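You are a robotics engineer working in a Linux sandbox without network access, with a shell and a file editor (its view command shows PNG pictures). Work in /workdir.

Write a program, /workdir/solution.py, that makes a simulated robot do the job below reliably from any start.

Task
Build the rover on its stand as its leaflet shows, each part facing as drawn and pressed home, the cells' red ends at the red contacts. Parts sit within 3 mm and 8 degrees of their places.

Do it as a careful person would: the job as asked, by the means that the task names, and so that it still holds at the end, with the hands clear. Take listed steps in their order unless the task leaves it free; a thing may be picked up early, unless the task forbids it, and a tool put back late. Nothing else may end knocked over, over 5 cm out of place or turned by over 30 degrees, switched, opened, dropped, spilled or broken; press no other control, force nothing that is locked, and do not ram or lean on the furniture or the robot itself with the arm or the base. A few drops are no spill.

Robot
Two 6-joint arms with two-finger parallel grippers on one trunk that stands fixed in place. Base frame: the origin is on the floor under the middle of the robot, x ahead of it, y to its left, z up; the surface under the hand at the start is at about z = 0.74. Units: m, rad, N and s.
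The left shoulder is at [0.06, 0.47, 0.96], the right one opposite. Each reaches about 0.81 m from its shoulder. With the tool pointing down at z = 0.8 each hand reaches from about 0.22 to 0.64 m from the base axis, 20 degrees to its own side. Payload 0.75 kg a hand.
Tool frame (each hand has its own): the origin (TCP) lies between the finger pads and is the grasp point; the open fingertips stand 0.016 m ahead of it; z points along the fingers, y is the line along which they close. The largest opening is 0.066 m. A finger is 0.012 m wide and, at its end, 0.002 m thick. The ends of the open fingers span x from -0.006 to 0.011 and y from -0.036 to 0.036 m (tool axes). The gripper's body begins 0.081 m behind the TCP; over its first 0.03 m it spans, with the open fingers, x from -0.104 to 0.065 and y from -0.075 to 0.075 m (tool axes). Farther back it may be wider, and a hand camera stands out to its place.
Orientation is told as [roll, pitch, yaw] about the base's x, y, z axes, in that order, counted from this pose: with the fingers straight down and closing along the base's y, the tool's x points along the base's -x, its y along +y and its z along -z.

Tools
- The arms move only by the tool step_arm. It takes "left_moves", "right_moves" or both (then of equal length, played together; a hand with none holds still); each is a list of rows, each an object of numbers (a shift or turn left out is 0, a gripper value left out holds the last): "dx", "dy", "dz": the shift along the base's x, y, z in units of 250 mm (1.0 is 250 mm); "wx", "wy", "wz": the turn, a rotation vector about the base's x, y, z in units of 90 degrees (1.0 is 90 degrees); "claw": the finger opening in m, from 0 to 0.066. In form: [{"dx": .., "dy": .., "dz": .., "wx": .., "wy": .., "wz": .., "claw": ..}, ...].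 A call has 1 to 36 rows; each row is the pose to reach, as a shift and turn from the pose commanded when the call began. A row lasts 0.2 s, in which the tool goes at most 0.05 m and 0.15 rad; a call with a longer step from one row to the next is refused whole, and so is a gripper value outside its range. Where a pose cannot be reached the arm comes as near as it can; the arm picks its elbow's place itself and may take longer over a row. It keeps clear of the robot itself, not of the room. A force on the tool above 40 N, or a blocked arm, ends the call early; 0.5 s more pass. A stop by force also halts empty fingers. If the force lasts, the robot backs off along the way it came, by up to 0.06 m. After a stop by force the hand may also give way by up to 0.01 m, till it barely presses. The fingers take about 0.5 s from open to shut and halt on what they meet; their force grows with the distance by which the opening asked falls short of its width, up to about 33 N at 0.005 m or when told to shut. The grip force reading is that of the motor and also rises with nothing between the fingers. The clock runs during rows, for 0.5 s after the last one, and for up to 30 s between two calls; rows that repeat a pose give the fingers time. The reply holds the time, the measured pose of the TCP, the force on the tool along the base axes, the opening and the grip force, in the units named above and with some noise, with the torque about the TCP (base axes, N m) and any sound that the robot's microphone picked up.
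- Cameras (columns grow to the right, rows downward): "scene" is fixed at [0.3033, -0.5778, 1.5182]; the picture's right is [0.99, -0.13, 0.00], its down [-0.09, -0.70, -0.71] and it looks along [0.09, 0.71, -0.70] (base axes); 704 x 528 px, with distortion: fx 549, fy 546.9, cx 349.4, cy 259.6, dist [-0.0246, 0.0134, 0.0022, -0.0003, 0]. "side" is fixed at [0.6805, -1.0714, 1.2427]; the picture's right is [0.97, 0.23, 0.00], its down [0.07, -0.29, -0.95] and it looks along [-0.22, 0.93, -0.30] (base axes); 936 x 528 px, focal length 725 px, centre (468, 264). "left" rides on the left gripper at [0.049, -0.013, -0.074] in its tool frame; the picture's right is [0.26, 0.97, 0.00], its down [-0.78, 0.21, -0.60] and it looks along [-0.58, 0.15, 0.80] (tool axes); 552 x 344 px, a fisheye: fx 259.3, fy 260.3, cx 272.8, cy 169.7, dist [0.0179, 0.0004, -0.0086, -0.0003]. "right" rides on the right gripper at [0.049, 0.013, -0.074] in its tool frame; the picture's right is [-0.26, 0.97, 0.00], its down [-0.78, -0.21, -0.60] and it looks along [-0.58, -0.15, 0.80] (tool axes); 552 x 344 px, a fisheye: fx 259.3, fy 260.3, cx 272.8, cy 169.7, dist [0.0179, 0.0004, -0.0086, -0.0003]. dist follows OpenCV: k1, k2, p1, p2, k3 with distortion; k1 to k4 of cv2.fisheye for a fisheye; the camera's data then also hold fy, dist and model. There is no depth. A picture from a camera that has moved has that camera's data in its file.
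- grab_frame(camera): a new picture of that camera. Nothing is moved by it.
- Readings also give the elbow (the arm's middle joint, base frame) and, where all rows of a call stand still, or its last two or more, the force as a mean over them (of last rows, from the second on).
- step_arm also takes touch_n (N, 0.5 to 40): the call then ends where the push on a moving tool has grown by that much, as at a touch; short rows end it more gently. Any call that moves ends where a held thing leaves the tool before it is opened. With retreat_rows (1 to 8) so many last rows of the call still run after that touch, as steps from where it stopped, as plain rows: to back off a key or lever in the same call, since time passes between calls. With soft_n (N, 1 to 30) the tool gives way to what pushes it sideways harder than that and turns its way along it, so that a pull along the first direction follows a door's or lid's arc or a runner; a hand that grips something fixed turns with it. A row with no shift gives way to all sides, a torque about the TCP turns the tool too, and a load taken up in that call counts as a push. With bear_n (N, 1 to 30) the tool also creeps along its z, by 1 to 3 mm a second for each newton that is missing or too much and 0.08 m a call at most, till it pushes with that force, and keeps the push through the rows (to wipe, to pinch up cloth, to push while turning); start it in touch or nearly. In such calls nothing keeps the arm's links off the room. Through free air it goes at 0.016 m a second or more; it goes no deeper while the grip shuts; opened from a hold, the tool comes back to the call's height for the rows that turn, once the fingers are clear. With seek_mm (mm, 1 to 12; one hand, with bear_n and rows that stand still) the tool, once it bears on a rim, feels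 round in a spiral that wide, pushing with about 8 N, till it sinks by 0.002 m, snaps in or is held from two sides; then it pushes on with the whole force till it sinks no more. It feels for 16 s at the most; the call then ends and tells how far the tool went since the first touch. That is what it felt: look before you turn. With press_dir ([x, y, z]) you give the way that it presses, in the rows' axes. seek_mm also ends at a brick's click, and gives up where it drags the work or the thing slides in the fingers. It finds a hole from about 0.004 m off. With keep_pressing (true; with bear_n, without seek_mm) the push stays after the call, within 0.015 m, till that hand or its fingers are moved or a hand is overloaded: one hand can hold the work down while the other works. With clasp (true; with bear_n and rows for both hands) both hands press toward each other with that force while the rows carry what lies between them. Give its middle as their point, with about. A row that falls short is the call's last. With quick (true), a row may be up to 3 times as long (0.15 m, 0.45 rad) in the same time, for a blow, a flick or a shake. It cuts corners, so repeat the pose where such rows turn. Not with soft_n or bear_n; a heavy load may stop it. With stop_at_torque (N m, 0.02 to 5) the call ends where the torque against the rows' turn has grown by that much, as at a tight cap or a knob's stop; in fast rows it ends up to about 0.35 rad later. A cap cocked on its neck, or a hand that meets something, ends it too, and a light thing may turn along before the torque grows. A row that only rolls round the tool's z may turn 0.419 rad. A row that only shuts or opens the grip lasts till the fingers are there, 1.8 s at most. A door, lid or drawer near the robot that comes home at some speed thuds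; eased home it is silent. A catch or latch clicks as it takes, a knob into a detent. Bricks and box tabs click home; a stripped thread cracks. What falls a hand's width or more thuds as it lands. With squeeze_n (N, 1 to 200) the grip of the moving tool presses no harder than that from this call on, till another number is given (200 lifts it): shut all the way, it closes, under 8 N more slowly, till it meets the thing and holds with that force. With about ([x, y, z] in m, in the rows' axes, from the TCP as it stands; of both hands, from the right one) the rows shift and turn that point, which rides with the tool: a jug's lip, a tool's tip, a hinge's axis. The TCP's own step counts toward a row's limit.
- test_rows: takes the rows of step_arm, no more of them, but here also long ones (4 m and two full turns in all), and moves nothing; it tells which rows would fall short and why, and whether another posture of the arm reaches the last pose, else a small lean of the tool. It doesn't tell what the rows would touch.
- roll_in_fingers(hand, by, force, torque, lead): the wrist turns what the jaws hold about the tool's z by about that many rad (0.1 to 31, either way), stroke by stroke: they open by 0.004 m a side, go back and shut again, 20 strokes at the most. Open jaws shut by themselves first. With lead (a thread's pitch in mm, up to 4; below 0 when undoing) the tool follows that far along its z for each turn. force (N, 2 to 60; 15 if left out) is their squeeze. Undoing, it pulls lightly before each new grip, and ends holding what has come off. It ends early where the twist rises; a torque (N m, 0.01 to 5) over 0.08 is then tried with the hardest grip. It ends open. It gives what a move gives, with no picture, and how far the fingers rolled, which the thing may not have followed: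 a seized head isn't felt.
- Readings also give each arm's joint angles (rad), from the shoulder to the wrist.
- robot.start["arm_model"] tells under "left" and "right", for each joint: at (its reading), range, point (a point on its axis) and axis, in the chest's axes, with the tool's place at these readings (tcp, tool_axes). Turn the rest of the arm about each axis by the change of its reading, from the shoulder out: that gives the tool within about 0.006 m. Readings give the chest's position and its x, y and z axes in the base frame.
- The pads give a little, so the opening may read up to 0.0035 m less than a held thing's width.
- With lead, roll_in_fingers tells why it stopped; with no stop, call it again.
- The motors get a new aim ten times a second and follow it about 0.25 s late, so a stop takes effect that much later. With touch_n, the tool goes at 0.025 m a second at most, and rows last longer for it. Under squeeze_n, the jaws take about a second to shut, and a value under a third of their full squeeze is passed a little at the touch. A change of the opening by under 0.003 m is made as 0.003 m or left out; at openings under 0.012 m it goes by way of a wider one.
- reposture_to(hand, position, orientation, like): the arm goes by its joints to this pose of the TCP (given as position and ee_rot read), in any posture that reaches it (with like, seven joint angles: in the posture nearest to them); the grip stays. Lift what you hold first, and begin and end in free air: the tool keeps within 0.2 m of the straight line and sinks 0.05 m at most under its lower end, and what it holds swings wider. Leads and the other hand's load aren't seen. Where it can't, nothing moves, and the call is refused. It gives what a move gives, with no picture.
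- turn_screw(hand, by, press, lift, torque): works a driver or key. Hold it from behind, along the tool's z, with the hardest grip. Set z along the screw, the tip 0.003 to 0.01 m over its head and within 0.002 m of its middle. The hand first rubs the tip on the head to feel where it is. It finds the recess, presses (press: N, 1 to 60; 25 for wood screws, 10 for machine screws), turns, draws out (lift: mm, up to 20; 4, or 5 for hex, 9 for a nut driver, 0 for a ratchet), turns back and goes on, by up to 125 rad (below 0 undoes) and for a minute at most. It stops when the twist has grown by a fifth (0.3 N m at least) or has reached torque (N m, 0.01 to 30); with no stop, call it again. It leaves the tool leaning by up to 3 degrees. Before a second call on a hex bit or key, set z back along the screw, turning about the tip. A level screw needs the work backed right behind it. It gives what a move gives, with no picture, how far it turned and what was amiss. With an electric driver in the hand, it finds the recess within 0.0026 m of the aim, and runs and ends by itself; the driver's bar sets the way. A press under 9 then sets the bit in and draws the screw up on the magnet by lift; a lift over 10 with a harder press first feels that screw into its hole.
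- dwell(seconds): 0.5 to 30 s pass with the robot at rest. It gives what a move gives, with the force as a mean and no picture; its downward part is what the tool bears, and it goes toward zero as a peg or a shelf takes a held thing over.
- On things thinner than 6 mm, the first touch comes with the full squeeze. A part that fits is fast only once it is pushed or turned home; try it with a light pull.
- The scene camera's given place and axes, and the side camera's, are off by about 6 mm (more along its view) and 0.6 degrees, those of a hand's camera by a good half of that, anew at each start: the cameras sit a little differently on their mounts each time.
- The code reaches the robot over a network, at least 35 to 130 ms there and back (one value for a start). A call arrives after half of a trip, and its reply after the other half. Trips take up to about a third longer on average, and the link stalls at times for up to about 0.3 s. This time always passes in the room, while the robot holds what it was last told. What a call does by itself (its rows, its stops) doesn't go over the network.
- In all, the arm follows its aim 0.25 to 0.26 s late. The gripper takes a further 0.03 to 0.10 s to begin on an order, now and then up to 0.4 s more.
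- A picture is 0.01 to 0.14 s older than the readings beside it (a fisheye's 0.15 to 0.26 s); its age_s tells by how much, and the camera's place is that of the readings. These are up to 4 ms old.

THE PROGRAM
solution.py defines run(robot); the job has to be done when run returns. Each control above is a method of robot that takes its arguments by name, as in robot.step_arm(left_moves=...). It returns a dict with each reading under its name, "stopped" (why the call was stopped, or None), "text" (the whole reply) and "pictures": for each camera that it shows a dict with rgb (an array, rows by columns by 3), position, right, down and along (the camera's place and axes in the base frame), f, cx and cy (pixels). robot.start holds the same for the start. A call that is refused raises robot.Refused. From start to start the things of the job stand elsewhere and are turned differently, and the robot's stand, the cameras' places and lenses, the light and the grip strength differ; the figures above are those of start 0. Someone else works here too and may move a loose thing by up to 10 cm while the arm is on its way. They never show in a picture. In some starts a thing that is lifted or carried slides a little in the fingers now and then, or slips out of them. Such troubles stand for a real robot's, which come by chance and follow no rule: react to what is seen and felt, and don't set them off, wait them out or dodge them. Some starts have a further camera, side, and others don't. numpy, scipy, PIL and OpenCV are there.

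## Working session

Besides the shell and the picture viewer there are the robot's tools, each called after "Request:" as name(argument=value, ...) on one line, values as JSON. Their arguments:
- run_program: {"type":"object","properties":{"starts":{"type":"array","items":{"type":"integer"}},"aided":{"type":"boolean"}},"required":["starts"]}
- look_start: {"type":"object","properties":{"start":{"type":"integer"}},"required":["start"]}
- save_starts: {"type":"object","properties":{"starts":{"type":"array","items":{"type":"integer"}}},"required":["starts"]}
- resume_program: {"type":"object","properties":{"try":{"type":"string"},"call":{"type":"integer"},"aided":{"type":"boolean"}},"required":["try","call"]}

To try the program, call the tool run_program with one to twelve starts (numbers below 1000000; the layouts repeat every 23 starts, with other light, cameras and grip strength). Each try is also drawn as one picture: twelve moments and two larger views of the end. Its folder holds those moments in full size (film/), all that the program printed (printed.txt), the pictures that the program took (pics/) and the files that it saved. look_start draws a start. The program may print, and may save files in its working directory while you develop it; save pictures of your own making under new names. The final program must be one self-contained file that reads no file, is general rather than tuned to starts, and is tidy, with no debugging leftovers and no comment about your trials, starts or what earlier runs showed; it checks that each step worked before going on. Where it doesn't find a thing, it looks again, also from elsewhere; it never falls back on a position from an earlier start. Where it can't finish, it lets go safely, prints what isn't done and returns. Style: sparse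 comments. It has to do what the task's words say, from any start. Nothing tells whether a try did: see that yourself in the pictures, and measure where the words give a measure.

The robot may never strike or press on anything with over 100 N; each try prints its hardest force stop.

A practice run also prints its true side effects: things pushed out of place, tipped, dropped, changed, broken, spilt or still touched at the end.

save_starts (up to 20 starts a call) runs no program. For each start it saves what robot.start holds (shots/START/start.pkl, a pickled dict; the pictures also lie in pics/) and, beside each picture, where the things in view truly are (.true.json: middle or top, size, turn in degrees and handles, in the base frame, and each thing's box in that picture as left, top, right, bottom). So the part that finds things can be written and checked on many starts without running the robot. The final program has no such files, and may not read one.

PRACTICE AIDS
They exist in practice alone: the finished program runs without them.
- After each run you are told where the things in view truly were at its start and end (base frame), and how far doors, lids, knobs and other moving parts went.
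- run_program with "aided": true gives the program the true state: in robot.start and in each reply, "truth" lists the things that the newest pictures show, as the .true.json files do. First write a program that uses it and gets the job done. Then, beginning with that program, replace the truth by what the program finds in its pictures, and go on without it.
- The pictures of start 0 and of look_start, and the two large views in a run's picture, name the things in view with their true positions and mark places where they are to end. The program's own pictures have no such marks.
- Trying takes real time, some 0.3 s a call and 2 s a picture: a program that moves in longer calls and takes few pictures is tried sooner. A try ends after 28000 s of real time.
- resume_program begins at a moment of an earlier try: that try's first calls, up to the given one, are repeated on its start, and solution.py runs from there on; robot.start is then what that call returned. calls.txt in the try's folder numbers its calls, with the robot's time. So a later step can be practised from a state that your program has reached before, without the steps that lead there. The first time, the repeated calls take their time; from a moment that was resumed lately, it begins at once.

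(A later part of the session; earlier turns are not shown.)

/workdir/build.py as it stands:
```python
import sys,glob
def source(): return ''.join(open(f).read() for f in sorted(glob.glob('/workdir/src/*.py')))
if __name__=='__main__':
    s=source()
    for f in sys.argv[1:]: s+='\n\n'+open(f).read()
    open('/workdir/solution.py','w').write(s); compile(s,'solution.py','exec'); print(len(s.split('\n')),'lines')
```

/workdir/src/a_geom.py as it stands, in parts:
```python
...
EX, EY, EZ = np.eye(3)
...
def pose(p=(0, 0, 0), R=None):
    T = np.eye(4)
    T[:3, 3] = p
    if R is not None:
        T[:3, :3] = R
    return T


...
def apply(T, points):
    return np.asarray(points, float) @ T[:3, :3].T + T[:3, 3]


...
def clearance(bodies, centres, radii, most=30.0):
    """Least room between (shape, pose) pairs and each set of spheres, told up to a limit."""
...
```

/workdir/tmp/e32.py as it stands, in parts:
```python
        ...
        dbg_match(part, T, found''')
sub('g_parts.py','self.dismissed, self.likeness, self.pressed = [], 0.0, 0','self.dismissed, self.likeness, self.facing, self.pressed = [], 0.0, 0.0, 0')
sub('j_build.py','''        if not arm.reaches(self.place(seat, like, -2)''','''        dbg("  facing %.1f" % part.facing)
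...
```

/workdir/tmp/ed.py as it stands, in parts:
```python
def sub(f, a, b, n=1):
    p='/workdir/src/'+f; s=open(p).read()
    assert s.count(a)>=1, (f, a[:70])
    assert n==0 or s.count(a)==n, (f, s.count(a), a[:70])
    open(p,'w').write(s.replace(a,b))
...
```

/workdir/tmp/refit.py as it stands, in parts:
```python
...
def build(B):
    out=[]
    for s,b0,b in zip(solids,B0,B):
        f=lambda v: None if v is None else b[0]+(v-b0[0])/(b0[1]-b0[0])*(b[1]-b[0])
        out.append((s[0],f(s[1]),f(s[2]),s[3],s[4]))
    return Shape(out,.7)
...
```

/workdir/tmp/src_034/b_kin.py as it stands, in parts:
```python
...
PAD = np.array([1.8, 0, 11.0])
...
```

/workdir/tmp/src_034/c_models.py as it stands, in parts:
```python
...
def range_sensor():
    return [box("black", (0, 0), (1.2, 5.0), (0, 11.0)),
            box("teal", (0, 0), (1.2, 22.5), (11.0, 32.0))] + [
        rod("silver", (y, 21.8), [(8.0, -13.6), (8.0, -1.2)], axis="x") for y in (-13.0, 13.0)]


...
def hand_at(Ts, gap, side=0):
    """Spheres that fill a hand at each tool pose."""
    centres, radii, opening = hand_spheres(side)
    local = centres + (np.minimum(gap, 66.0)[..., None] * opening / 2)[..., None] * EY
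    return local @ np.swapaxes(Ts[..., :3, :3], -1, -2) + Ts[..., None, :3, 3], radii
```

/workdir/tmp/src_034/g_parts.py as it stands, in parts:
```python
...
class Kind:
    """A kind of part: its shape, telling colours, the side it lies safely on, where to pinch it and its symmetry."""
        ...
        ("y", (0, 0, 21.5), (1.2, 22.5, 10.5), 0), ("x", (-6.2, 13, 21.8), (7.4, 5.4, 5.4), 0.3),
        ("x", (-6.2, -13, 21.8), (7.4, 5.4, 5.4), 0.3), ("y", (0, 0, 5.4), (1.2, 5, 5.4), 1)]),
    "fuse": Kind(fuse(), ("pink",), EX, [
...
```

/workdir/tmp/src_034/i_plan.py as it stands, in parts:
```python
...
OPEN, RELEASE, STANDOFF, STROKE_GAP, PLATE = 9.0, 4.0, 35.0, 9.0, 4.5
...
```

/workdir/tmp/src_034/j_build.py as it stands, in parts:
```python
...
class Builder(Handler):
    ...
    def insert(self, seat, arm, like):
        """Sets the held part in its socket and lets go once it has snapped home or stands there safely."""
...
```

```bash
cd /workdir; sed -n 226,246p runs/034_start178/dbg.txt | cut -c1-170; awk '$2>="c618" && $2<="c645" && length($2)==4' runs/034_start178/steps.txt | cut -c1-170; awk '$2>="c630" && $2<="c654" && length($2)==4' runs/034_start179/steps.txt | cut -c1-170;  grep -n "^PAD\|PAD =" src/*.py; grep -n "def range_sensor" -A10 src/c_models.py
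```

```text
 976 c598 p146 grip range sensor 1.28 gap 44.0 [-0.4 -0.2 -0.3 -0.3 -0.4  0.1] 
 976 c598 p146 next range sensor right [('finish', inf), ('hand_over', 14.0), ('hand_over', 14.1), ('set_down', 13.3)]
 985 c601 p147 grip range sensor 1.12 gap 44.0 [ 0.   0.1 -0.  -0.3  0.  -0.1] 
1001 c612 p149 examine range sensor [1.6 1.5 1.5] [np.float64(1.2579581635327275)] (np.float64(8.881784197001252e-16), np.float64(0.011891336479908482))
1001 c612 p149 lies range sensor 131.7 158.6 0
1008 c613 p149 pick range sensor left cost 8.3 (0, 0) 10.0 [-1.   0.   0.3] [2.3 0.  4.8] sunk 0.5 
1028 c626 p150 closed range sensor [ 1.9 -1.7] gap 0.0 of 10.0 22.4
1031 c628 p150 !! the range sensor isn't between the fingers
1039 c632 p152 examine range sensor [1.4 1.4 1.3] [] (np.float64(13.964425294599081), np.float64(0.12543404082894952))
1039 c632 p152 lies range sensor 134.1 156.6 0
1045 c633 p152 pick range sensor right cost 8.2 (0, 0) 10.0 [-1.   0.   0.3] [2.3 0.  4.8] sunk 1.0 
1048 c635 p153   jolt? 253 n 186 84 [11.6 -0.  -0.8 -0.   0.9 -0. ]
1058 c644 p153 closed range sensor [ 0.4 -1.8] gap 0.0 of 10.0 23.2
1061 c646 p153 !! the range sensor isn't between the fingers
1068 c650 p155 examine range sensor [1.1 1.  1. ] [np.float64(0.5725937450553286)] (np.float64(9.03160097222053), np.float64(0.05111282660868726))
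1068 c650 p155 lies range sensor 132.8 158.2 0
1075 c652 p155 pick range sensor left cost 8.2 (0, 0) 10.0 [-0.9  0.   0.5] [2.1 0.  4.2] sunk 0.4 
1091 c664 p156 closed range sensor [-2.6  0.3] gap 9.0 of 10.0 29.1
1092 c666 p157 grip range sensor 0.34 gap 9.0 [-3.  -0.1  0.1 -0.6  0.6  1.4] 
1092 c666 p157 next range sensor left [('finish', inf), ('hand_over', 7.7)]
1105 c669 p158 grip range sensor 0.42 gap 9.0 [-0.3  0.1  0.5  0.   0.3 -0.2] 
1019 c618 left left 12.4 aside [-0.8  3.2 -0.6] turn [0.7 0.3 0.2] push 0.0 F [ 0.2 -1.7  1.2] lag [-2.8 13.7  8.   1.6  1.2 -0.1]
1020 c619 left left 8.4 aside [-0.7  1.1 -0.3] turn [ 0.7  0.2 -0.1] push 0.0 F [ 0.4 -1.4  2. ] lag [-1.7 17.4 -0.1  0.4 13.1 -3.9]
1021 c620 left left 6.2 aside [-0.8 -1.9  0.1] turn [-0.3 -0.3 -0.2] push 0.1 F [-1.8  2.6  1. ] lag [ 1.9  9.4  5.6 -3.6 -1.4  1.3]
1022 c621 left left 5.9 aside [-2.2  1.3 -0.7] turn [ 0.2  0.  -0.2] push -0.1 F [-0.9  3.9  0.8] lag [ 3.4 11.4  3.  -3.8 -4.1  0.9]
1023 c622 left left 5.0 aside [-2.2  2.  -0.8] turn [ 0.4  0.1 -0.2] push -0.5 F [-1.5  2.   0.5] lag [ 4.7  9.4 14.8 -4.4 -6.  -0.2]
1024 c623 left left 2.6 aside [-1.4  1.8 -0.6] turn [0.4 0.1 0. ] push 3.1 F [-1.4  2.9  4.2] lag [ 4.6 12.  13.  -5.2 -1.7  0. ]
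1026 c624 left left 2.1 aside [-3.1  5.6 -1.5] turn [0.5 0.3 0.3] push 0.4 F [ 0.9 -0.4  2.4] lag [ 4.2  1.9 23.  -5.1 -7.7  5.6]
1026 c625 left left 1.7 aside [ 0.2  3.9 -0.5] turn [0.1 0.3 0.2] push 4.5 F [-2.7  2.9  5.3] lag [-1.3 19.8 10.1  1.1  5.9 -0.6]
1050 c636 right left 15.0 aside [ 0.5  1.1 -0.1] turn [ 0.3 -0.   0. ] push 0.0 F [-0.1 -0.3  0.2] lag [-1.7 15.4  5.3 -0.7 -7.2 -3.5]
1051 c637 right left 10.4 aside [-0.3  0.1 -0.1] turn [ 0.3  0.3 -0.5] push 0.0 F [-1.3 -1.5  1.4] lag [-3.5 13.6  5.7  6.5 -6.2 -1.1]
1052 c638 right left 9.3 aside [-0.7 -1.  -0. ] turn [-0.1  0.4 -0.3] push -0.3 F [ 0.  -0.8  1.3] lag [-5.2 15.9  5.8 10.3 -3.5 -1.7]
1053 c639 right left 6.6 aside [-1.2  0.3 -0.3] turn [-0.3 -0.1  0.3] push 1.0 F [0.6 0.7 2.5] lag [-0.  15.5  6.4  3.6 -1.4  0.5]
1054 c640 right left 4.8 aside [-2.   0.5 -0.5] turn [-0.1  0.3 -0.2] push -1.0 F [0.2 0.7 0.4] lag [ 2.3 17.1  4.5  5.3  1.1  2.7]
1055 c641 right left 2.0 aside [-0.9  0.7 -0.3] turn [ 0.2  0.1 -0.2] push 0.2 F [-0.6 -1.   1.7] lag [ 1.5 14.1  6.9  6.5 -6.7  3.9]
1056 c642 right left 2.0 aside [-1.   0.1 -0.2] turn [-0.1  0.2 -0.2] push 2.4 F [-1.5 -0.9  3.8] lag [-2.  18.6  5.6  7.9 -6.6  4.8]
1057 c643 right left 1.8 aside [-0.6 -0.3 -0.1] turn [-0.   0.2 -0.1] push 3.8 F [-1.6 -1.   5.2] lag [ -4.2  21.2   6.9   8.6 -11.    3.4]
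1053 c630 right left 8.0 aside [ 1.1 -0.4  0.3] turn [-0.2 -0.4  0.4] push -0.5 F [-1.7 -1.2  1.3] lag [-1.8 10.6 -4.4 -0.4  0.7 -4.7]
1054 c631 right left 8.1 aside [ 0.2 -0.   0. ] turn [-0.  -0.2  0.3] push -0.8 F [-1.5 -0.4  0.9] lag [-2.1 11.  -2.9 -2.8 -6.1  0.4]
1055 c632 right left 4.9 aside [1.2 0.6 0.1] turn [ 0.1 -0.5  0.2] push 0.2 F [-2.2 -1.   1.9] lag [-0.3  8.6 -4.5 -5.6 -5.7  5.2]
1056 c633 right left 3.8 aside [-1.   0.5 -0.3] turn [0.2 0.1 0.4] push -0.0 F [-0.5 -1.2  2. ] lag [-1.3 10.  -2.1  3.5 -6.6 -8.9]
1057 c634 right left 3.1 aside [-2.1 -1.  -0.2] turn [-0.2  0.5 -0.1] push -1.1 F [-0.1  0.7  0.6] lag [ -3.3  13.8  -3.9   7.2   1.4 -10.8]
1058 c635 right left 1.9 aside [-1.4 -1.7  0.1] turn [ 0.   0.1 -0.4] push 3.6 F [-3.2  0.   5.1] lag [-6.6 14.7 -2.8  6.7 -1.8 -6.3]
1059 c636 right left 1.7 aside [-1.1 -2.4  0.3] turn [-0.2  0.1 -0.1] push 6.0 F [-3.8  0.8  7.3] lag [-9.3 18.6 -2.5  1.8 -3.5  3.1]
1080 c647 right left 14.9 aside [-0.2  0.1 -0.1] turn [-0.  -0.1  0.1] push 0.0 F [0.9 0.3 1.1] lag [ 0.  11.7  7.3 -4.  -3.5  4.9]
1081 c648 right left 10.4 aside [ 0.5  0.7 -0.2] turn [-0.1 -0.1  0.1] push 0.0 F [-0.5  0.3  1.7] lag [ 1.2 12.6  4.5 -3.1 -1.3  4.6]
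1082 c649 right left 7.8 aside [ 0.7  0.7 -0.1] turn [ 0.  -0.2 -0. ] push -0.6 F [-0.3  0.5  1. ] lag [ 0.1 12.2  5.5 -8.5 -5.5 11.3]
1083 c650 right left 6.9 aside [-0.5 -0.3 -0. ] turn [-0.5  0.3 -0. ] push -0.9 F [0.7 1.1 0.7] lag [ 2.8 12.8  2.9 -3.6  4.5  3.6]
1084 c651 right left 4.9 aside [-0.7  0.3 -0.4] turn [-0.6  0.4  0. ] push -0.3 F [-0.3  1.5  0.9] lag [ 2.5 14.8  2.1 -3.9  1.9  2.8]
1085 c652 right left 2.4 aside [ 0.5  0.5 -0.1] turn [-0.2 -0.  -0.3] push -0.9 F [-1.4  0.4  0.3] lag [ 3.3 15.3 -8.2 -2.   6.1  1.4]
1086 c653 right left -0.3 aside [1.5 1.  0.1] turn [ 0.1 -0.2 -0.1] push -0.8 F [-1.6 -0.5  0.8] lag [-0.4 14.  -9.7 -3.1  4.5  3.5]
src/b_kin.py:6:PAD = np.array([1.8, 0, 11.0])
131:def range_sensor():
132-    return [box("black", (0, 0), (1.2, 5.0), (0, 11.0)),
133-            box("teal", (0, 0), (1.2, 22.5), (11.0, 32.0))] + [
134-        rod("silver", (y, 21.8), [(8.0, -13.6), (8.0, -1.2)], axis="x") for y in (-13.0, 13.0)]
135-
136-
137-def wheel():
138-    return [rod("black", (0, 0), [(26.2, -9.7), (27.7, -8.0), (27.7, 8.0), (26.2, 9.7)], 21.1, axis="y"),
139-            rod("yellow", (0, 0), [(21.1, -8.9), (21.1, 8.9)], 5.9, axis="y"),
140-            rod("yellow", (0, 0), [(5.9, -10.0), (5.9, 10.0)], 3.9, axis="y")]
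141-
```

```bash
cd /workdir; sed -n 186,250p runs/034_start176/dbg.txt | cut -c1-170
```

```text
 832 c509 p130 examine range sensor [1.6 1.5 1.5] [np.float64(1.276592794077825)] (np.float64(1.6656103372488493), np.float64(0.06849262357875026))
 832 c509 p130 pick range sensor left cost 6.8 (0, -12) 45.0 [-1.   0.  -0.3] [ 0.  0. 29.] sunk -0.0 
 854 c524 p131 closed range sensor [-2.6  0.1] gap 43.2 of 45.0 32.1
 856 c526 p132 grip range sensor 1.18 gap 43.2 [ 0.3 -0.4 -1.  -8.2 -0.8  3.1] 
 856 c526 p132 aside range sensor left [0.] [ -7.1 131.5   7.4]
 861 c528 p133 grip range sensor 1.48 gap 43.2 [ 0.1  0.1  0.2 -2.5  0.5  0.3] 
 878 c539 p135 examine bumper [1.8 1.7 1.7] [np.float64(1.6162443678485712)] (np.float64(0.6381553757575694), np.float64(0.05813692970481636))
 887 c542 p136 examine bumper [1.7 1.6 1.5] [np.float64(1.300781484482066)] (np.float64(0.9727544057842927), np.float64(0.019006120194052994))
 887 c542 p136 lies bumper 124.9 11.9 0
 887 c542 p136 pick bumper right cost 0.9 (0, 0) 12.0 [ 0.   0.3 -1. ] [-0.  0. 17.] sunk 0.3 
 900 c549 p137 closed bumper [-1.6  3. ] gap 10.9 of 12.0 32.9
 901 c551 p138 grip bumper 1.19 gap 10.9 [-0.3 -0.9 -0.9  4.3  1.  -0.3] 
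 901 c551 p138 next bumper right [('finish', 1.6)]
 911 c554 p139 grip bumper 1.16 gap 10.9 [ 0.1 -0.1 -0.3  0.6  0.5 -0. ] 
 916 c556 p139   eyes 223.21858425593152 106.55388295422274
 916 c558 p141 watch bumper 0.88 gap 10.9 [-0.1  0.9  0.2 -3.8 -0.8  0.6] 
 919 c561 p143 watch bumper 0.93 gap 10.9 [ 0.8  0.3  0.3 -1.2 -2.  -0. ] 
 919 c561 p143 peck bumper 0
 924 c563 p144 touch left [ 74.    0.  101.5] [-0.  -0.6 -0.8] gap 0.0
 932 c570 p144 hold
 939 c577 p144   feel [0.4 0.9 1.7] push 12.2 [ 0.1 -0.8 12. ]
 940 c578 p144   press [ 0.  -0.1  0.1] push 6.9 [0.4 0.9 6.7] 0
 942 c579 p144   press [ 0.   0.  -0.1] push 15.6 [-1.7 -4.4 15.4] 0
 943 c580 p144   press [-0.2 -0.4 -0.2] push 20.3 [-1.  -1.2 20.1] 0
 943 c581 p144   ~ None heard: snap
 945 c581 p144   press [-0.2 -0.7 -1.2] push 26.9 [ 0.2 -0.9 26.7] 1
 950 c585 p144   lift left 0 7.0 [ 0.3 -0.7 -2.7]
 955 c591 p147 after bumper True 2 1.04 [0.4 0.1 1.4] 2.7 w [7.5 6. ] rss 445
 971 c597 p149 examine range sensor [1.5 1.5 1.4] [np.float64(1.2571289970122401)] (np.float64(0.8983799688703812), np.float64(0.06647145943331524))
 971 c597 p149 lies range sensor 167.7 111.2 0
 971 c597 p149 pick range sensor left cost 8.8 (0, 0) 10.0 [-1.  0.  0.] [3.6 0.  5.4] sunk 1.1 
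 988 c606 p150 closed range sensor [-0.1 -2.3] gap 0.0 of 10.0 25.9
 992 c608 p150 !! the range sensor isn't between the fingers
1000 c613 p152 examine range sensor [1.5 1.5 1.4] [np.float64(1.272657555058852)] (np.float64(2.373582186594015), np.float64(0.06657319885762171))
1000 c613 p152 lies range sensor 168.5 113.4 0
1000 c613 p152 pick range sensor left cost 8.9 (0, 0) 10.0 [-1.   0.   0.3] [3.5 0.  4.5] sunk 1.2 
1023 c625 p153 closed range sensor [-0.  -0.4] gap 8.8 of 10.0 33.0
1025 c627 p154 grip range sensor 0.43 gap 8.8 [-0.7 -0.1  1.  -0.4 -1.8  0.7] 
1025 c627 p154 next range sensor left [('finish', inf), ('hand_over', 8.4)]
1039 c631 p155 grip range sensor 0.30 gap 8.8 [-1.7  0.1 -8.4 -1.3 52.8  0.6] 
1044 c633 p155   ~ None right hand out of reach, approached as far as the arm can: row 13 (row 13: joint 2 at its end (1 is at the shoulder); short by 0.031 m and 0.0 rad
1047 c633 p155 !! the arm was stopped on its way
1047 c634 p156 grip range sensor -0.05 gap 8.8 [-0.9  0.1 -0.2 -0.3  1.   0.5] 
1047 c634 p156 next range sensor left [('finish', inf), ('hand_over', 8.6)]
1070 c640 p157 grip range sensor 0.26 gap 8.8 [  2.2  -0.1   7.2   0.9 -51.9  -0.7] 
1075 c642 p157   ~ stopped in row 6 (left hand): the held thing left the tool; the commanded pose is now the measured one heard: thud | stopped in row 6 (left hand): the 
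1076 c642 p157 !! the arm was stopped on its way
1076 c643 p158 grip range sensor 0.02 gap 0.0 [ 1.6  0.3  0.6 -0.3 -0.5  0.7] 
1076 c643 p158 !! the range sensor has slipped out
1093 c650 p161 identify range sensor [ -52.  -130.8   15. ] [1.5 1.3] 2
1100 c654 p163 examine range sensor [1.5 1.5 1.4] [np.float64(1.3045296259759624)] (np.float64(1.1776729512674529), np.float64(0.13304929703094326))
1100 c654 p163 lies range sensor 153.2 95.1 0
1100 c654 p163 pick range sensor right cost 12.0 (0, 0) 10.0 [-1.   0.   0.3] [2.3 0.  4.8] sunk 0.5 
1113 c664 p164 closed range sensor [-4.1 -1.9] gap 0.0 of 10.0 25.8
1116 c666 p164 !! the range sensor isn't between the fingers
1122 c670 p166 examine range sensor [1.2 1.2 1.1] [np.float64(0.9548330761614697)] (np.float64(3.791429824721248), np.float64(0.7306763986161032))
1122 c670 p166 lies range sensor 150.3 62.4 0
1126 c671 p166 pick range sensor left cost 4.8 (0, 0) 45.0 [-0.3  0.  -1. ] [ 0.  0. 29.] sunk 0.0 
1146 c683 p167 closed range sensor [-0.3 -0.2] gap 43.9 of 45.0 33.2
1148 c685 p168 grip range sensor 1.27 gap 43.9 [-0.7 -0.1 -0.2  0.7 -0.4  0.1] 
1148 c685 p168 next range sensor left [('finish', 3.9)]
1155 c687 p169 grip range sensor 1.32 gap 43.9 [-0.1 -0.1 -0.1  0.2 -0.5  0.2] 
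1162 c689 p169   eyes 212.2570884338256 113.97799631435458
1162 c691 p171 watch range sensor 0.62 gap 43.9 [ 0.3  0.  -0.3 -0.4  0.2  0. ] 
1162 c691 p171 peck range sensor 0
```

```bash
cd /workdir/tmp; cat > q1.py <<'E'
import sys; sys.path.insert(0,'/workdir')
import build, numpy as np
ns={}; exec(build.source(), ns); globals().update(ns)
np.set_printoptions(precision=1, suppress=True)
for z in (5.4, 4, 3, 2.5):
    k=Kind(range_sensor(), ("teal",), -EX, [("y", (0, 0, z), (1.2, 5, z), 1)])
    g=k.grasps
    m=(g.Ts[:,0,2]<-0.85)
    print(z, len(g.Ts), m.sum())
    room=clearance([(k.shape,pose())], *hand_at(g.Ts, g.widths+OPEN), 3)
    for i in np.flatnonzero(m)[np.argsort(g.costs[m])][:9]: print('  ', g.Ts[i,:3,2], g.Ts[i,:3,0], apply(g.Ts[i],PAD), '%.2f room %.1f'%(g.costs[i], room[i]))
E
OMP_NUM_THREADS=1 python q1.py; grep -n "def hand_spheres" -A22 ../src/*.py | cut -c1-170; grep -n "^OPEN\|OPEN =" ../src/*.py
```

```text
5.4 59 8
   [-1.   0.   0.3] [ 0.3 -0.   1. ] [2.3 0.  4.8] 1.44 room 0.2
   [-0.9  0.   0.5] [-0.5  0.  -0.9] [2.1 0.  4.2] 1.47 room 0.1
   [-0.9  0.   0.5] [ 0.5 -0.   0.9] [2.1 0.  4.2] 1.47 room 0.2
   [-1.  0.  0.] [ 0. -0.  1.] [3.6 0.  5.4] 1.63 room 0.0
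   [-1.   0.   0.3] [-0.3  0.  -1. ] [3.5 0.  4.5] 1.72 room 0.4
   [-1.   0.   0.3] [ 0.3 -0.   1. ] [3.5 0.  4.5] 1.72 room 0.5
   [-0.9  0.   0.5] [ 0.5 -0.   0.9] [3.1 0.  3.6] 1.87 room 0.9
   [-0.9  0.   0.5] [-0.5  0.  -0.9] [3.1 0.  3.6] 1.87 room 0.8
4 102 26
   [-0.9  0.   0.5] [-0.5  0.  -0.9] [0. 0. 4.] 1.10 room 0.3
   [-0.9  0.   0.5] [ 0.5 -0.   0.9] [0. 0. 4.] 1.10 room 0.4
   [-1.   0.   0.3] [ 0.3 -0.   1. ] [0. 0. 4.] 1.11 room 0.9
   [-1.   0.   0.3] [-0.3  0.  -1. ] [0. 0. 4.] 1.11 room 0.5
   [-1.  0.  0.] [ 0. -0.  1.] [0. 0. 4.] 1.11 room 0.4
   [-1.  0.  0.] [-0.  0. -1.] [1.2 0.  4. ] 1.25 room 0.1
   [-1.  0.  0.] [ 0. -0.  1.] [1.2 0.  4. ] 1.25 room 0.8
   [-1.   0.   0.3] [-0.3  0.  -1. ] [1.2 0.  3.7] 1.26 room 0.8
   [-1.   0.   0.3] [ 0.3 -0.   1. ] [1.2 0.  3.7] 1.26 room 1.3
3 108 32
   [-0.9  0.   0.5] [-0.5  0.  -0.9] [0. 0. 3.] 1.04 room 1.3
   [-0.9  0.   0.5] [ 0.5 -0.   0.9] [0. 0. 3.] 1.04 room 1.4
   [-1.   0.   0.3] [ 0.3 -0.   1. ] [0. 0. 3.] 1.04 room 1.9
   [-1.   0.   0.3] [-0.3  0.  -1. ] [0. 0. 3.] 1.04 room 1.4
   [-1.  -0.  -0.3] [-0.3  0.   1. ] [0. 0. 3.] 1.04 room 0.5
   [-1.  0.  0.] [-0.  0. -1.] [0. 0. 3.] 1.06 room 0.6
   [-1.  0.  0.] [ 0. -0.  1.] [0. 0. 3.] 1.06 room 1.4
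   [-0.9  0.   0.5] [ 0.5 -0.   0.9] [1.  0.  2.4] 1.18 room 2.0
   [-0.9  0.   0.5] [-0.5  0.  -0.9] [1.  0.  2.4] 1.18 room 1.9
2.5 111 33
   [-0.9  0.   0.5] [-0.5  0.  -0.9] [0.  0.  2.5] 1.07 room 1.8
   [-0.9  0.   0.5] [ 0.5 -0.   0.9] [0.  0.  2.5] 1.07 room 1.9
   [-1.  0.  0.] [ 0. -0.  1.] [0.  0.  2.5] 1.11 room 1.9
   [-1.  0.  0.] [-0.  0. -1.] [0.  0.  2.5] 1.11 room 1.1
   [-1.   0.   0.3] [ 0.3 -0.   1. ] [0.  0.  2.5] 1.11 room 2.4
   [-1.   0.   0.3] [-0.3  0.  -1. ] [0.  0.  2.5] 1.11 room 1.9
   [-1.  -0.  -0.3] [-0.3  0.   1. ] [0.  0.  2.5] 1.11 room 0.8
   [-1.   0.   0.3] [-0.3  0.  -1. ] [1.2 0.  2.2] 1.24 room 2.3
   [-1.   0.   0.3] [ 0.3 -0.   1. ] [1.2 0.  2.2] 1.24 room 2.8
../src/c_models.py:158:def hand_spheres(side):
../src/c_models.py-159-    """Centres, radii and, for the fingers, the side to which they open; far from the tips they leave more room."""
../src/c_models.py-160-    rows = []
../src/c_models.py-161-    for h in (1.2, 3.5, 6.5, 10.3, 15, 21, 28.5, 38, 50, 65, 83):
../src/c_models.py-162-        k = min(h, 58)
../src/c_models.py-163-        r = 1.0 + 0.16 * k
../src/c_models.py-164-        for x in np.linspace(-3.05 - 0.35 * k + r, 6.7 + 0.21 * k - r, 4 if h < 5 else 3):
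../src/c_models.py-165-            rows += [(x, s * (0.12 * k + r), 16 - h, r + 0.05 * h, s) for s in (-1, 1)]
../src/c_models.py-166-    rows += [(17, s * 17, -49, 15, s) for s in (-1, 1)]
../src/c_models.py-167-    rows += [(0, y, -99, 27, 0) for y in (-56, -28, 0, 28, 56)]
../src/c_models.py-168-    rows += [(0, 0, -130, 44, 0), (0, 0, -165, 44, 0), (0, 0, -200, 50, 0), (-45, 0, -112, 27, 0),
../src/c_models.py-169-             (-80, -8, -104, 34, 0), (-80, 8, -104, 34, 0), (52, 13 * side, -86, 23, 0), (35, 13 * side, -110, 23, 0)]
../src/c_models.py-170-    rows = np.array(rows)
../src/c_models.py-171-    return rows[:, :3], rows[:, 3], rows[:, 4]
../src/c_models.py-172-
../src/c_models.py-173-
../src/c_models.py-174-def hand_at(Ts, gap, side=0):
../src/c_models.py-175-    """Spheres that fill a hand at each tool pose."""
../src/c_models.py-176-    centres, radii, opening = hand_spheres(side)
../src/c_models.py-177-    local = centres + (np.minimum(gap, 66.0)[..., None] * opening / 2)[..., None] * EY
../src/c_models.py-178-    return local @ np.swapaxes(Ts[..., :3, :3], -1, -2) + Ts[..., None, :3, 3], radii
../src/i_plan.py:7:OPEN, RELEASE, STANDOFF, STROKE_GAP, PLATE = 9.0, 4.0, 35.0, 9.0, 4.5
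```

```bash
cd /workdir; cd tmp; python - <<'E'
from ed import *
sub('g_parts.py','("y", (0, 0, 5.4), (1.2, 5, 5.4), 1)]),','("y", (0, 0, 3), (1.2, 5, 3), 1.4)]),')
E
cd ..; cat runs/02[6-9]_*/dbg.txt runs/034_*/dbg.txt | grep '!!' | sed 's/^.*!! //' | sort | uniq -c | sort -rn; ls -d runs/02[6-9]_* runs/034_* | wc -l; python build.py t_dev.py
```

```text
     26 the mast can't be reached
     20 the arm was stopped on its way
     16 no place to leave the computer
     14 the range sensor isn't between the fingers
     14 the fuse can't be reached
     12 the wheel doesn't go in
     12 the range sensor can't be reached
     10 the range sensor isn't where it was seen
      9 the scanner can't be reached
      7 the fuse isn't where it was seen
      6 the wheel has slipped out
      6 the computer has slipped out
      5 the mast isn't where it was seen
      5 the lamp isn't where it was seen
      5 the lamp can't be reached
      4 the scanner isn't where it was seen
      4 the fuse sat askew in the fingers
      3 the range sensor sat askew in the fingers
      3 the mast sat askew in the fingers
      3 the fuse doesn't go in
      3 the computer isn't where it was seen
      2 the right hand can't make out the bumper
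      2 the range sensor has slipped out
      2 the mast has slipped out
      2 the fingers can't get round the fuse
      2 the bumper has slipped out
      2 no free way for the arm
      1 the wheel isn't where it was seen
      1 the scanner isn't between the fingers
      1 the scanner has slipped out
      1 the motor board has slipped out
      1 the lamp has slipped out
      1 the heat sink isn't where it was seen
      1 the fuse isn't between the fingers
      1 the fuse has slipped out
      1 the fingers can't get round the range sensor
      1 the fingers can't get round the mast
      1 the fingers can't get round the lamp
      1 the cell has slipped out
      1 the cell doesn't reach its seat as it is held
      1 the bumper isn't where it was seen
      1 the bumper doesn't go in
40
2987 lines
```

Request:
run_program(starts=[185,187,188,193,196,203,205,206])

```text
start 185: the program ran to its end; ended at 2271 s after 1311 calls; force stops 0; side effects: none; picture: runs/035_start185/film.png
truly, at the start (base frame, m): rover wheel middle [0.555, 0.289, 0.771], turned 0.0 degrees; rover wheel middle [0.555, 0.243, 0.771], turned 0.0 degrees; rover wheel middle [0.555, 0.197, 0.771], turned 0.0 degrees; rover wheel middle [0.555, 0.151, 0.771], turned 0.0 degrees; rover cell middle [0.347, 0.14, 0.753], turned -90.0 degrees; rover cell middle [0.387, 0.14, 0.753], turned -90.0 degrees; rover computer middle [0.447, 0.237, 0.755], turned 137.0 degrees; rover heat sink middle [0.366, 0.307, 0.748], turned 55.0 degrees; motor board middle [0.477, -0.089, 0.752], turned -152.0 degrees; rover fuse middle [0.449, 0.082, 0.743], turned -91.0 degrees; rover lamp middle [0.617, -0.002, 0.752], turned 134.0 degrees; rover lamp middle [0.584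, -0.427, 0.752], turned -130.0 degrees; laser scanner middle [0.372, -0.117, 0.758], turned 22.0 degrees; camera mast middle [0.642, 0.091, 0.749], turned -12.0 degrees; range sensor middle [0.676, -0.232, 0.747], turned 15.0 degrees; rover bumper middle [0.445, -0.424, 0.75], turned -34.0 degrees
truly, at the end (base frame, m): rover wheel middle [0.418, 0.037, 0.78], turned 0.0 degrees; rover wheel middle [0.522, 0.037, 0.78], turned 0.0 degrees; rover wheel middle [0.418, -0.077, 0.78], turned 180.0 degrees; rover wheel middle [0.522, -0.077, 0.78], turned -180.0 degrees; rover cell middle [0.453, -0.02, 0.805], turned -91.0 degrees; rover cell middle [0.487, -0.02, 0.805], turned -91.0 degrees; rover computer middle [0.47, -0.02, 0.829], turned -90.0 degrees; rover heat sink middle [0.476, -0.02, 0.832], turned 90.0 degrees; motor board middle [0.443, -0.02, 0.833], turned -90.0 degrees; rover fuse middle [0.527, -0.05, 0.806], turned -88.0 degrees; rover lamp middle [0.404, 0.011, 0.808], turned -132.0 degrees; rover lamp middle [0.404, -0.051, 0.808], turned 83.0 degrees; laser scanner middle [0.55, -0.02, 0.823], turned -118.0 degrees; camera mast middle [0.403, -0.02, 0.847], turned -91.0 degrees; range sensor middle [0.375, -0.02, 0.814], turned -90.0 degrees; rover bumper middle [0.358, -0.02, 0.806], turned -89.0 degrees
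t 2271 cpu 371 pics 307 calls 1311 seated 16 [] rss 665

start 187: the program ran to its end; ended at 2147 s after 1286 calls; force stops 1, the hardest at 47 N; side effects: none; picture: runs/035_start187/film.png
truly, at the start (base frame, m): rover wheel middle [0.555, 0.289, 0.771], turned 0.0 degrees; rover wheel middle [0.555, 0.243, 0.771], turned 0.0 degrees; rover wheel middle [0.555, 0.197, 0.771], turned 0.0 degrees; rover wheel middle [0.555, 0.151, 0.771], turned 0.0 degrees; rover cell middle [0.347, 0.14, 0.753], turned -90.0 degrees; rover cell middle [0.387, 0.14, 0.753], turned -90.0 degrees; rover computer middle [0.464, 0.239, 0.753], turned -153.0 degrees; rover heat sink middle [0.637, 0.126, 0.748], turned -76.0 degrees; motor board middle [0.327, -0.115, 0.752], turned -34.0 degrees; rover fuse middle [0.523, -0.241, 0.743], turned -102.0 degrees; rover lamp middle [0.297, -0.386, 0.752], turned 41.0 degrees; rover lamp middle [0.508, -0.368, 0.752], turned -54.0 degrees; laser scanner middle [0.455, 0.104, 0.758], turned 47.0 degrees; camera mast middle [0.653, -0.02, 0.749], turned -64.0 degrees; range sensor middle [0.63, -0.098, 0.747], turned 137.0 degrees; rover bumper middle [0.543, -0.159, 0.754], turned -64.0 degrees
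truly, at the end (base frame, m): rover wheel middle [0.418, 0.037, 0.78], turned 0.0 degrees; rover wheel middle [0.522, 0.037, 0.78], turned 0.0 degrees; rover wheel middle [0.418, -0.077, 0.78], turned 0.0 degrees; rover wheel middle [0.522, -0.077, 0.78], turned -180.0 degrees; rover cell middle [0.453, -0.02, 0.806], turned -90.0 degrees; rover cell middle [0.487, -0.02, 0.805], turned -91.0 degrees; rover computer middle [0.47, -0.02, 0.829], turned -90.0 degrees; rover heat sink middle [0.476, -0.02, 0.832], turned -180.0 degrees; motor board middle [0.443, -0.02, 0.833], turned -90.0 degrees; rover fuse middle [0.527, -0.05, 0.806], turned 91.0 degrees; rover lamp middle [0.404, 0.011, 0.808], turned -147.0 degrees; rover lamp middle [0.404, -0.051, 0.808], turned 19.0 degrees; laser scanner middle [0.55, -0.02, 0.823], turned 21.0 degrees; camera mast middle [0.402, -0.02, 0.847], turned -90.0 degrees; range sensor middle [0.375, -0.02, 0.814], turned -90.0 degrees; rover bumper middle [0.358, -0.02, 0.806], turned -89.0 degrees
t 2147 cpu 360 pics 275 calls 1286 seated 16 [] rss 460

start 188: the program ran to its end; ended at 1693 s after 1048 calls; force stops 0; side effects: none; picture: runs/035_start188/film.png
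truly, at the start (base frame, m): rover wheel middle [0.505, 0.239, 0.771], turned 0.0 degrees; rover wheel middle [0.505, 0.193, 0.771], turned 0.0 degrees; rover wheel middle [0.505, 0.147, 0.771], turned 0.0 degrees; rover wheel middle [0.505, 0.101, 0.771], turned 0.0 degrees; rover cell middle [0.297, 0.09, 0.753], turned -90.0 degrees; rover cell middle [0.337, 0.09, 0.753], turned -90.0 degrees; rover computer middle [0.305, 0.189, 0.756], turned -23.0 degrees; rover heat sink middle [0.432, 0.084, 0.748], turned 22.0 degrees; motor board middle [0.662, -0.378, 0.752], turned -84.0 degrees; rover fuse middle [0.417, -0.437, 0.743], turned 12.0 degrees; rover lamp middle [0.518, -0.341, 0.756], turned 157.0 degrees; rover lamp middle [0.572, -0.339, 0.752], turned -24.0 degrees; laser scanner middle [0.296, -0.18, 0.758], turned 123.0 degrees; camera mast middle [0.33, -0.424, 0.749], turned -36.0 degrees; range sensor middle [0.364, -0.345, 0.747], turned -23.0 degrees; rover bumper middle [0.361, -0.234, 0.75], turned -88.0 degrees
truly, at the end (base frame, m): rover wheel middle [0.369, -0.013, 0.78], turned 0.0 degrees; rover wheel middle [0.473, -0.013, 0.78], turned 0.0 degrees; rover wheel middle [0.368, -0.127, 0.78], turned 0.0 degrees; rover wheel middle [0.472, -0.127, 0.78], turned 180.0 degrees; rover cell middle [0.403, -0.07, 0.805], turned -90.0 degrees; rover cell middle [0.437, -0.07, 0.805], turned -90.0 degrees; rover computer middle [0.42, -0.07, 0.829], turned -90.0 degrees; rover heat sink middle [0.426, -0.07, 0.832], turned -90.0 degrees; motor board middle [0.393, -0.07, 0.833], turned -90.0 degrees; rover fuse middle [0.477, -0.1, 0.806], turned -89.0 degrees; rover lamp middle [0.354, -0.101, 0.808], turned 14.0 degrees; rover lamp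 middle [0.355, -0.039, 0.808], turned -35.0 degrees; laser scanner middle [0.5, -0.07, 0.823], turned 41.0 degrees; camera mast middle [0.353, -0.07, 0.847], turned -91.0 degrees; range sensor middle [0.325, -0.07, 0.814], turned -91.0 degrees; rover bumper middle [0.308, -0.07, 0.806], turned 90.0 degrees
t 1693 cpu 253 pics 216 calls 1048 seated 16 [] rss 467

start 193: the program ran to its end; ended at 2620 s after 1472 calls; force stops 0; side effects: none; picture: runs/035_start193/film.png
truly, at the start (base frame, m): rover wheel middle [0.555, 0.289, 0.771], turned 0.0 degrees; rover wheel middle [0.555, 0.243, 0.771], turned 0.0 degrees; rover wheel middle [0.555, 0.197, 0.771], turned 0.0 degrees; rover wheel middle [0.555, 0.151, 0.771], turned 0.0 degrees; rover cell middle [0.347, 0.14, 0.753], turned -90.0 degrees; rover cell middle [0.387, 0.14, 0.753], turned -90.0 degrees; rover computer middle [0.346, 0.324, 0.748], turned -125.0 degrees; rover heat sink middle [0.467, 0.355, 0.748], turned -32.0 degrees; motor board middle [0.525, -0.239, 0.752], turned 82.0 degrees; rover fuse middle [0.732, -0.249, 0.743], turned -20.0 degrees; rover lamp middle [0.309, -0.214, 0.752], turned 152.0 degrees; rover lamp middle [0.516, -0.184, 0.752], turned -176.0 degrees; laser scanner middle [0.386, -0.138, 0.758], turned -23.0 degrees; camera mast middle [0.532, -0.101, 0.749], turned -87.0 degrees; range sensor middle [0.616, 0.021, 0.747], turned 158.0 degrees; rover bumper middle [0.603, -0.221, 0.752], turned 11.0 degrees
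truly, at the end (base frame, m): rover wheel middle [0.418, 0.037, 0.78], turned 0.0 degrees; rover wheel middle [0.522, 0.037, 0.78], turned 0.0 degrees; rover wheel middle [0.419, -0.077, 0.78], turned 0.0 degrees; rover wheel middle [0.523, -0.077, 0.78], turned -180.0 degrees; rover cell middle [0.453, -0.02, 0.806], turned -90.0 degrees; rover cell middle [0.487, -0.02, 0.805], turned -90.0 degrees; rover computer middle [0.47, -0.02, 0.829], turned -90.0 degrees; rover heat sink middle [0.476, -0.02, 0.832], turned 179.0 degrees; motor board middle [0.443, -0.02, 0.833], turned -89.0 degrees; rover fuse middle [0.527, -0.05, 0.807], turned 92.0 degrees; rover lamp middle [0.404, 0.011, 0.808], turned -175.0 degrees; rover lamp middle [0.404, -0.051, 0.808], turned 57.0 degrees; laser scanner middle [0.55, -0.02, 0.823], turned 19.0 degrees; camera mast middle [0.403, -0.02, 0.847], turned -89.0 degrees; range sensor middle [0.375, -0.02, 0.814], turned -90.0 degrees; rover bumper middle [0.358, -0.02, 0.806], turned -90.0 degrees
t 2620 cpu 421 pics 343 calls 1472 seated 16 [] rss 712

start 196: the program ran to its end; ended at 1884 s after 1086 calls; force stops 0; side effects: none; picture: runs/035_start196/film.png
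truly, at the start (base frame, m): rover wheel middle [0.555, 0.439, 0.771], turned 0.0 degrees; rover wheel middle [0.555, 0.393, 0.771], turned 0.0 degrees; rover wheel middle [0.555, 0.347, 0.771], turned 0.0 degrees; rover wheel middle [0.555, 0.301, 0.771], turned 0.0 degrees; rover cell middle [0.347, 0.29, 0.753], turned -90.0 degrees; rover cell middle [0.387, 0.29, 0.753], turned -90.0 degrees; rover computer middle [0.412, 0.49, 0.748], turned 168.0 degrees; rover heat sink middle [0.294, 0.213, 0.748], turned 133.0 degrees; motor board middle [0.422, 0.03, 0.752], turned 77.0 degrees; rover fuse middle [0.451, 0.014, 0.744], turned -147.0 degrees; rover lamp middle [0.406, -0.115, 0.752], turned -122.0 degrees; rover lamp middle [0.685, -0.132, 0.752], turned -85.0 degrees; laser scanner middle [0.312, -0.143, 0.758], turned -178.0 degrees; camera mast middle [0.336, -0.048, 0.749], turned -50.0 degrees; range sensor middle [0.598, -0.023, 0.75], turned 29.0 degrees; rover bumper middle [0.321, 0.058, 0.75], turned -16.0 degrees
truly, at the end (base frame, m): rover wheel middle [0.418, 0.187, 0.78], turned 0.0 degrees; rover wheel middle [0.522, 0.187, 0.78], turned -180.0 degrees; rover wheel middle [0.418, 0.073, 0.78], turned -180.0 degrees; rover wheel middle [0.522, 0.073, 0.78], turned 0.0 degrees; rover cell middle [0.453, 0.13, 0.806], turned -91.0 degrees; rover cell middle [0.487, 0.13, 0.805], turned -90.0 degrees; rover computer middle [0.47, 0.13, 0.829], turned -90.0 degrees; rover heat sink middle [0.476, 0.13, 0.832], turned -91.0 degrees; motor board middle [0.443, 0.13, 0.833], turned -90.0 degrees; rover fuse middle [0.527, 0.101, 0.806], turned -91.0 degrees; rover lamp middle [0.404, 0.099, 0.808], turned 25.0 degrees; rover lamp middle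 [0.404, 0.161, 0.808], turned -40.0 degrees; laser scanner middle [0.55, 0.13, 0.823], turned -169.0 degrees; camera mast middle [0.403, 0.13, 0.847], turned -91.0 degrees; range sensor middle [0.375, 0.13, 0.814], turned -90.0 degrees; rover bumper middle [0.358, 0.13, 0.806], turned 90.0 degrees
t 1884 cpu 303 pics 236 calls 1086 seated 16 [] rss 558

start 203: the program ran to its end; ended at 1951 s after 1195 calls; force stops 0; side effects: none; picture: runs/035_start203/film.png
truly, at the start (base frame, m): rover wheel middle [0.555, 0.389, 0.771], turned 0.0 degrees; rover wheel middle [0.555, 0.343, 0.771], turned 0.0 degrees; rover wheel middle [0.555, 0.297, 0.771], turned 0.0 degrees; rover wheel middle [0.555, 0.251, 0.771], turned 0.0 degrees; rover cell middle [0.347, 0.24, 0.753], turned -90.0 degrees; rover cell middle [0.387, 0.24, 0.753], turned -90.0 degrees; rover computer middle [0.399, 0.46, 0.748], turned 90.0 degrees; rover heat sink middle [0.543, 0.191, 0.748], turned 171.0 degrees; motor board middle [0.359, -0.06, 0.752], turned -59.0 degrees; rover fuse middle [0.647, 0.152, 0.743], turned 135.0 degrees; rover lamp middle [0.406, -0.107, 0.752], turned 93.0 degrees; rover lamp middle [0.633, -0.106, 0.752], turned 178.0 degrees; laser scanner middle [0.31, -0.015, 0.758], turned 109.0 degrees; camera mast middle [0.596, 0.062, 0.751], turned 125.0 degrees; range sensor middle [0.548, -0.306, 0.747], turned 38.0 degrees; rover bumper middle [0.681, -0.233, 0.75], turned 28.0 degrees
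truly, at the end (base frame, m): rover wheel middle [0.418, 0.137, 0.78], turned 0.0 degrees; rover wheel middle [0.522, 0.137, 0.78], turned 0.0 degrees; rover wheel middle [0.418, 0.023, 0.78], turned -180.0 degrees; rover wheel middle [0.522, 0.023, 0.78], turned 0.0 degrees; rover cell middle [0.453, 0.08, 0.805], turned -90.0 degrees; rover cell middle [0.487, 0.08, 0.805], turned -90.0 degrees; rover computer middle [0.47, 0.08, 0.829], turned -90.0 degrees; rover heat sink middle [0.476, 0.08, 0.832], turned -90.0 degrees; motor board middle [0.443, 0.08, 0.833], turned -90.0 degrees; rover fuse middle [0.527, 0.051, 0.806], turned 90.0 degrees; rover lamp middle [0.404, 0.049, 0.808], turned -46.0 degrees; rover lamp middle [0.404, 0.111, 0.808], turned -161.0 degrees; laser scanner middle [0.55, 0.08, 0.823], turned 31.0 degrees; camera mast middle [0.403, 0.08, 0.847], turned -90.0 degrees; range sensor middle [0.375, 0.08, 0.814], turned -89.0 degrees; rover bumper middle [0.358, 0.08, 0.806], turned 90.0 degrees
t 1951 cpu 304 pics 264 calls 1195 seated 16 [] rss 476

start 205: the program ran to its end; ended at 1601 s after 987 calls; force stops 0; side effects: none; picture: runs/035_start205/film.png
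truly, at the start (base frame, m): rover wheel middle [0.555, 0.289, 0.771], turned 0.0 degrees; rover wheel middle [0.555, 0.243, 0.771], turned 0.0 degrees; rover wheel middle [0.555, 0.197, 0.771], turned 0.0 degrees; rover wheel middle [0.555, 0.151, 0.771], turned 0.0 degrees; rover cell middle [0.347, 0.14, 0.753], turned -90.0 degrees; rover cell middle [0.387, 0.14, 0.753], turned -90.0 degrees; rover computer middle [0.468, 0.277, 0.748], turned 24.0 degrees; rover heat sink middle [0.333, 0.283, 0.748], turned 142.0 degrees; motor board middle [0.47, -0.096, 0.752], turned 119.0 degrees; rover fuse middle [0.473, 0.065, 0.743], turned 55.0 degrees; rover lamp middle [0.499, -0.352, 0.752], turned -153.0 degrees; rover lamp middle [0.283, -0.16, 0.752], turned -155.0 degrees; laser scanner middle [0.527, -0.228, 0.758], turned -164.0 degrees; camera mast middle [0.442, -0.177, 0.751], turned -13.0 degrees; range sensor middle [0.309, -0.377, 0.747], turned 155.0 degrees; rover bumper middle [0.307, -0.074, 0.75], turned -90.0 degrees
truly, at the end (base frame, m): rover wheel middle [0.418, 0.037, 0.78], turned 0.0 degrees; rover wheel middle [0.522, 0.037, 0.78], turned 0.0 degrees; rover wheel middle [0.418, -0.077, 0.78], turned 180.0 degrees; rover wheel middle [0.522, -0.077, 0.78], turned 0.0 degrees; rover cell middle [0.453, -0.02, 0.805], turned -90.0 degrees; rover cell middle [0.487, -0.02, 0.806], turned -91.0 degrees; rover computer middle [0.47, -0.02, 0.829], turned -90.0 degrees; rover heat sink middle [0.476, -0.02, 0.832], turned 0.0 degrees; motor board middle [0.443, -0.02, 0.833], turned -90.0 degrees; rover fuse middle [0.527, -0.05, 0.806], turned -89.0 degrees; rover lamp middle [0.404, 0.011, 0.808], turned -65.0 degrees; rover lamp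 middle [0.404, -0.051, 0.808], turned 107.0 degrees; laser scanner middle [0.55, -0.02, 0.823], turned -61.0 degrees; camera mast middle [0.403, -0.02, 0.847], turned -91.0 degrees; range sensor middle [0.375, -0.02, 0.814], turned -90.0 degrees; rover bumper middle [0.358, -0.02, 0.806], turned 91.0 degrees
t 1600 cpu 254 pics 217 calls 987 seated 16 [] rss 454

start 206: the program ran to its end; ended at 1778 s after 1060 calls; force stops 0; side effects: none; picture: runs/035_start206/film.png
truly, at the start (base frame, m): rover wheel middle [0.555, 0.289, 0.771], turned 0.0 degrees; rover wheel middle [0.555, 0.243, 0.771], turned 0.0 degrees; rover wheel middle [0.555, 0.197, 0.771], turned 0.0 degrees; rover wheel middle [0.555, 0.151, 0.771], turned 0.0 degrees; rover cell middle [0.347, 0.14, 0.753], turned -90.0 degrees; rover cell middle [0.387, 0.14, 0.753], turned -90.0 degrees; rover computer middle [0.308, 0.324, 0.748], turned -161.0 degrees; rover heat sink middle [0.635, -0.042, 0.748], turned -162.0 degrees; motor board middle [0.61, -0.294, 0.752], turned -99.0 degrees; rover fuse middle [0.551, -0.452, 0.743], turned 146.0 degrees; rover lamp middle [0.643, -0.35, 0.752], turned 10.0 degrees; rover lamp middle [0.53, -0.403, 0.752], turned -72.0 degrees; laser scanner middle [0.382, -0.114, 0.758], turned -52.0 degrees; camera mast middle [0.347, -0.285, 0.749], turned -73.0 degrees; range sensor middle [0.366, -0.37, 0.747], turned -157.0 degrees; rover bumper middle [0.304, -0.056, 0.75], turned 95.0 degrees
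truly, at the end (base frame, m): rover wheel middle [0.418, 0.037, 0.78], turned 0.0 degrees; rover wheel middle [0.522, 0.037, 0.78], turned 0.0 degrees; rover wheel middle [0.418, -0.077, 0.78], turned -180.0 degrees; rover wheel middle [0.522, -0.077, 0.78], turned -180.0 degrees; rover cell middle [0.453, -0.02, 0.805], turned -91.0 degrees; rover cell middle [0.487, -0.02, 0.805], turned -90.0 degrees; rover computer middle [0.47, -0.02, 0.829], turned -89.0 degrees; rover heat sink middle [0.476, -0.02, 0.832], turned -180.0 degrees; motor board middle [0.443, -0.02, 0.833], turned -90.0 degrees; rover fuse middle [0.527, -0.05, 0.806], turned -89.0 degrees; rover lamp middle [0.404, 0.011, 0.808], turned 26.0 degrees; rover lamp middle [0.404, -0.051, 0.808], turned 75.0 degrees; laser scanner middle [0.55, -0.02, 0.823], turned 157.0 degrees; camera mast middle [0.402, -0.02, 0.847], turned -90.0 degrees; range sensor middle [0.375, -0.02, 0.814], turned -91.0 degrees; rover bumper middle [0.358, -0.02, 0.806], turned 91.0 degrees
t 1778 cpu 253 pics 225 calls 1060 seated 16 [] rss 600
```

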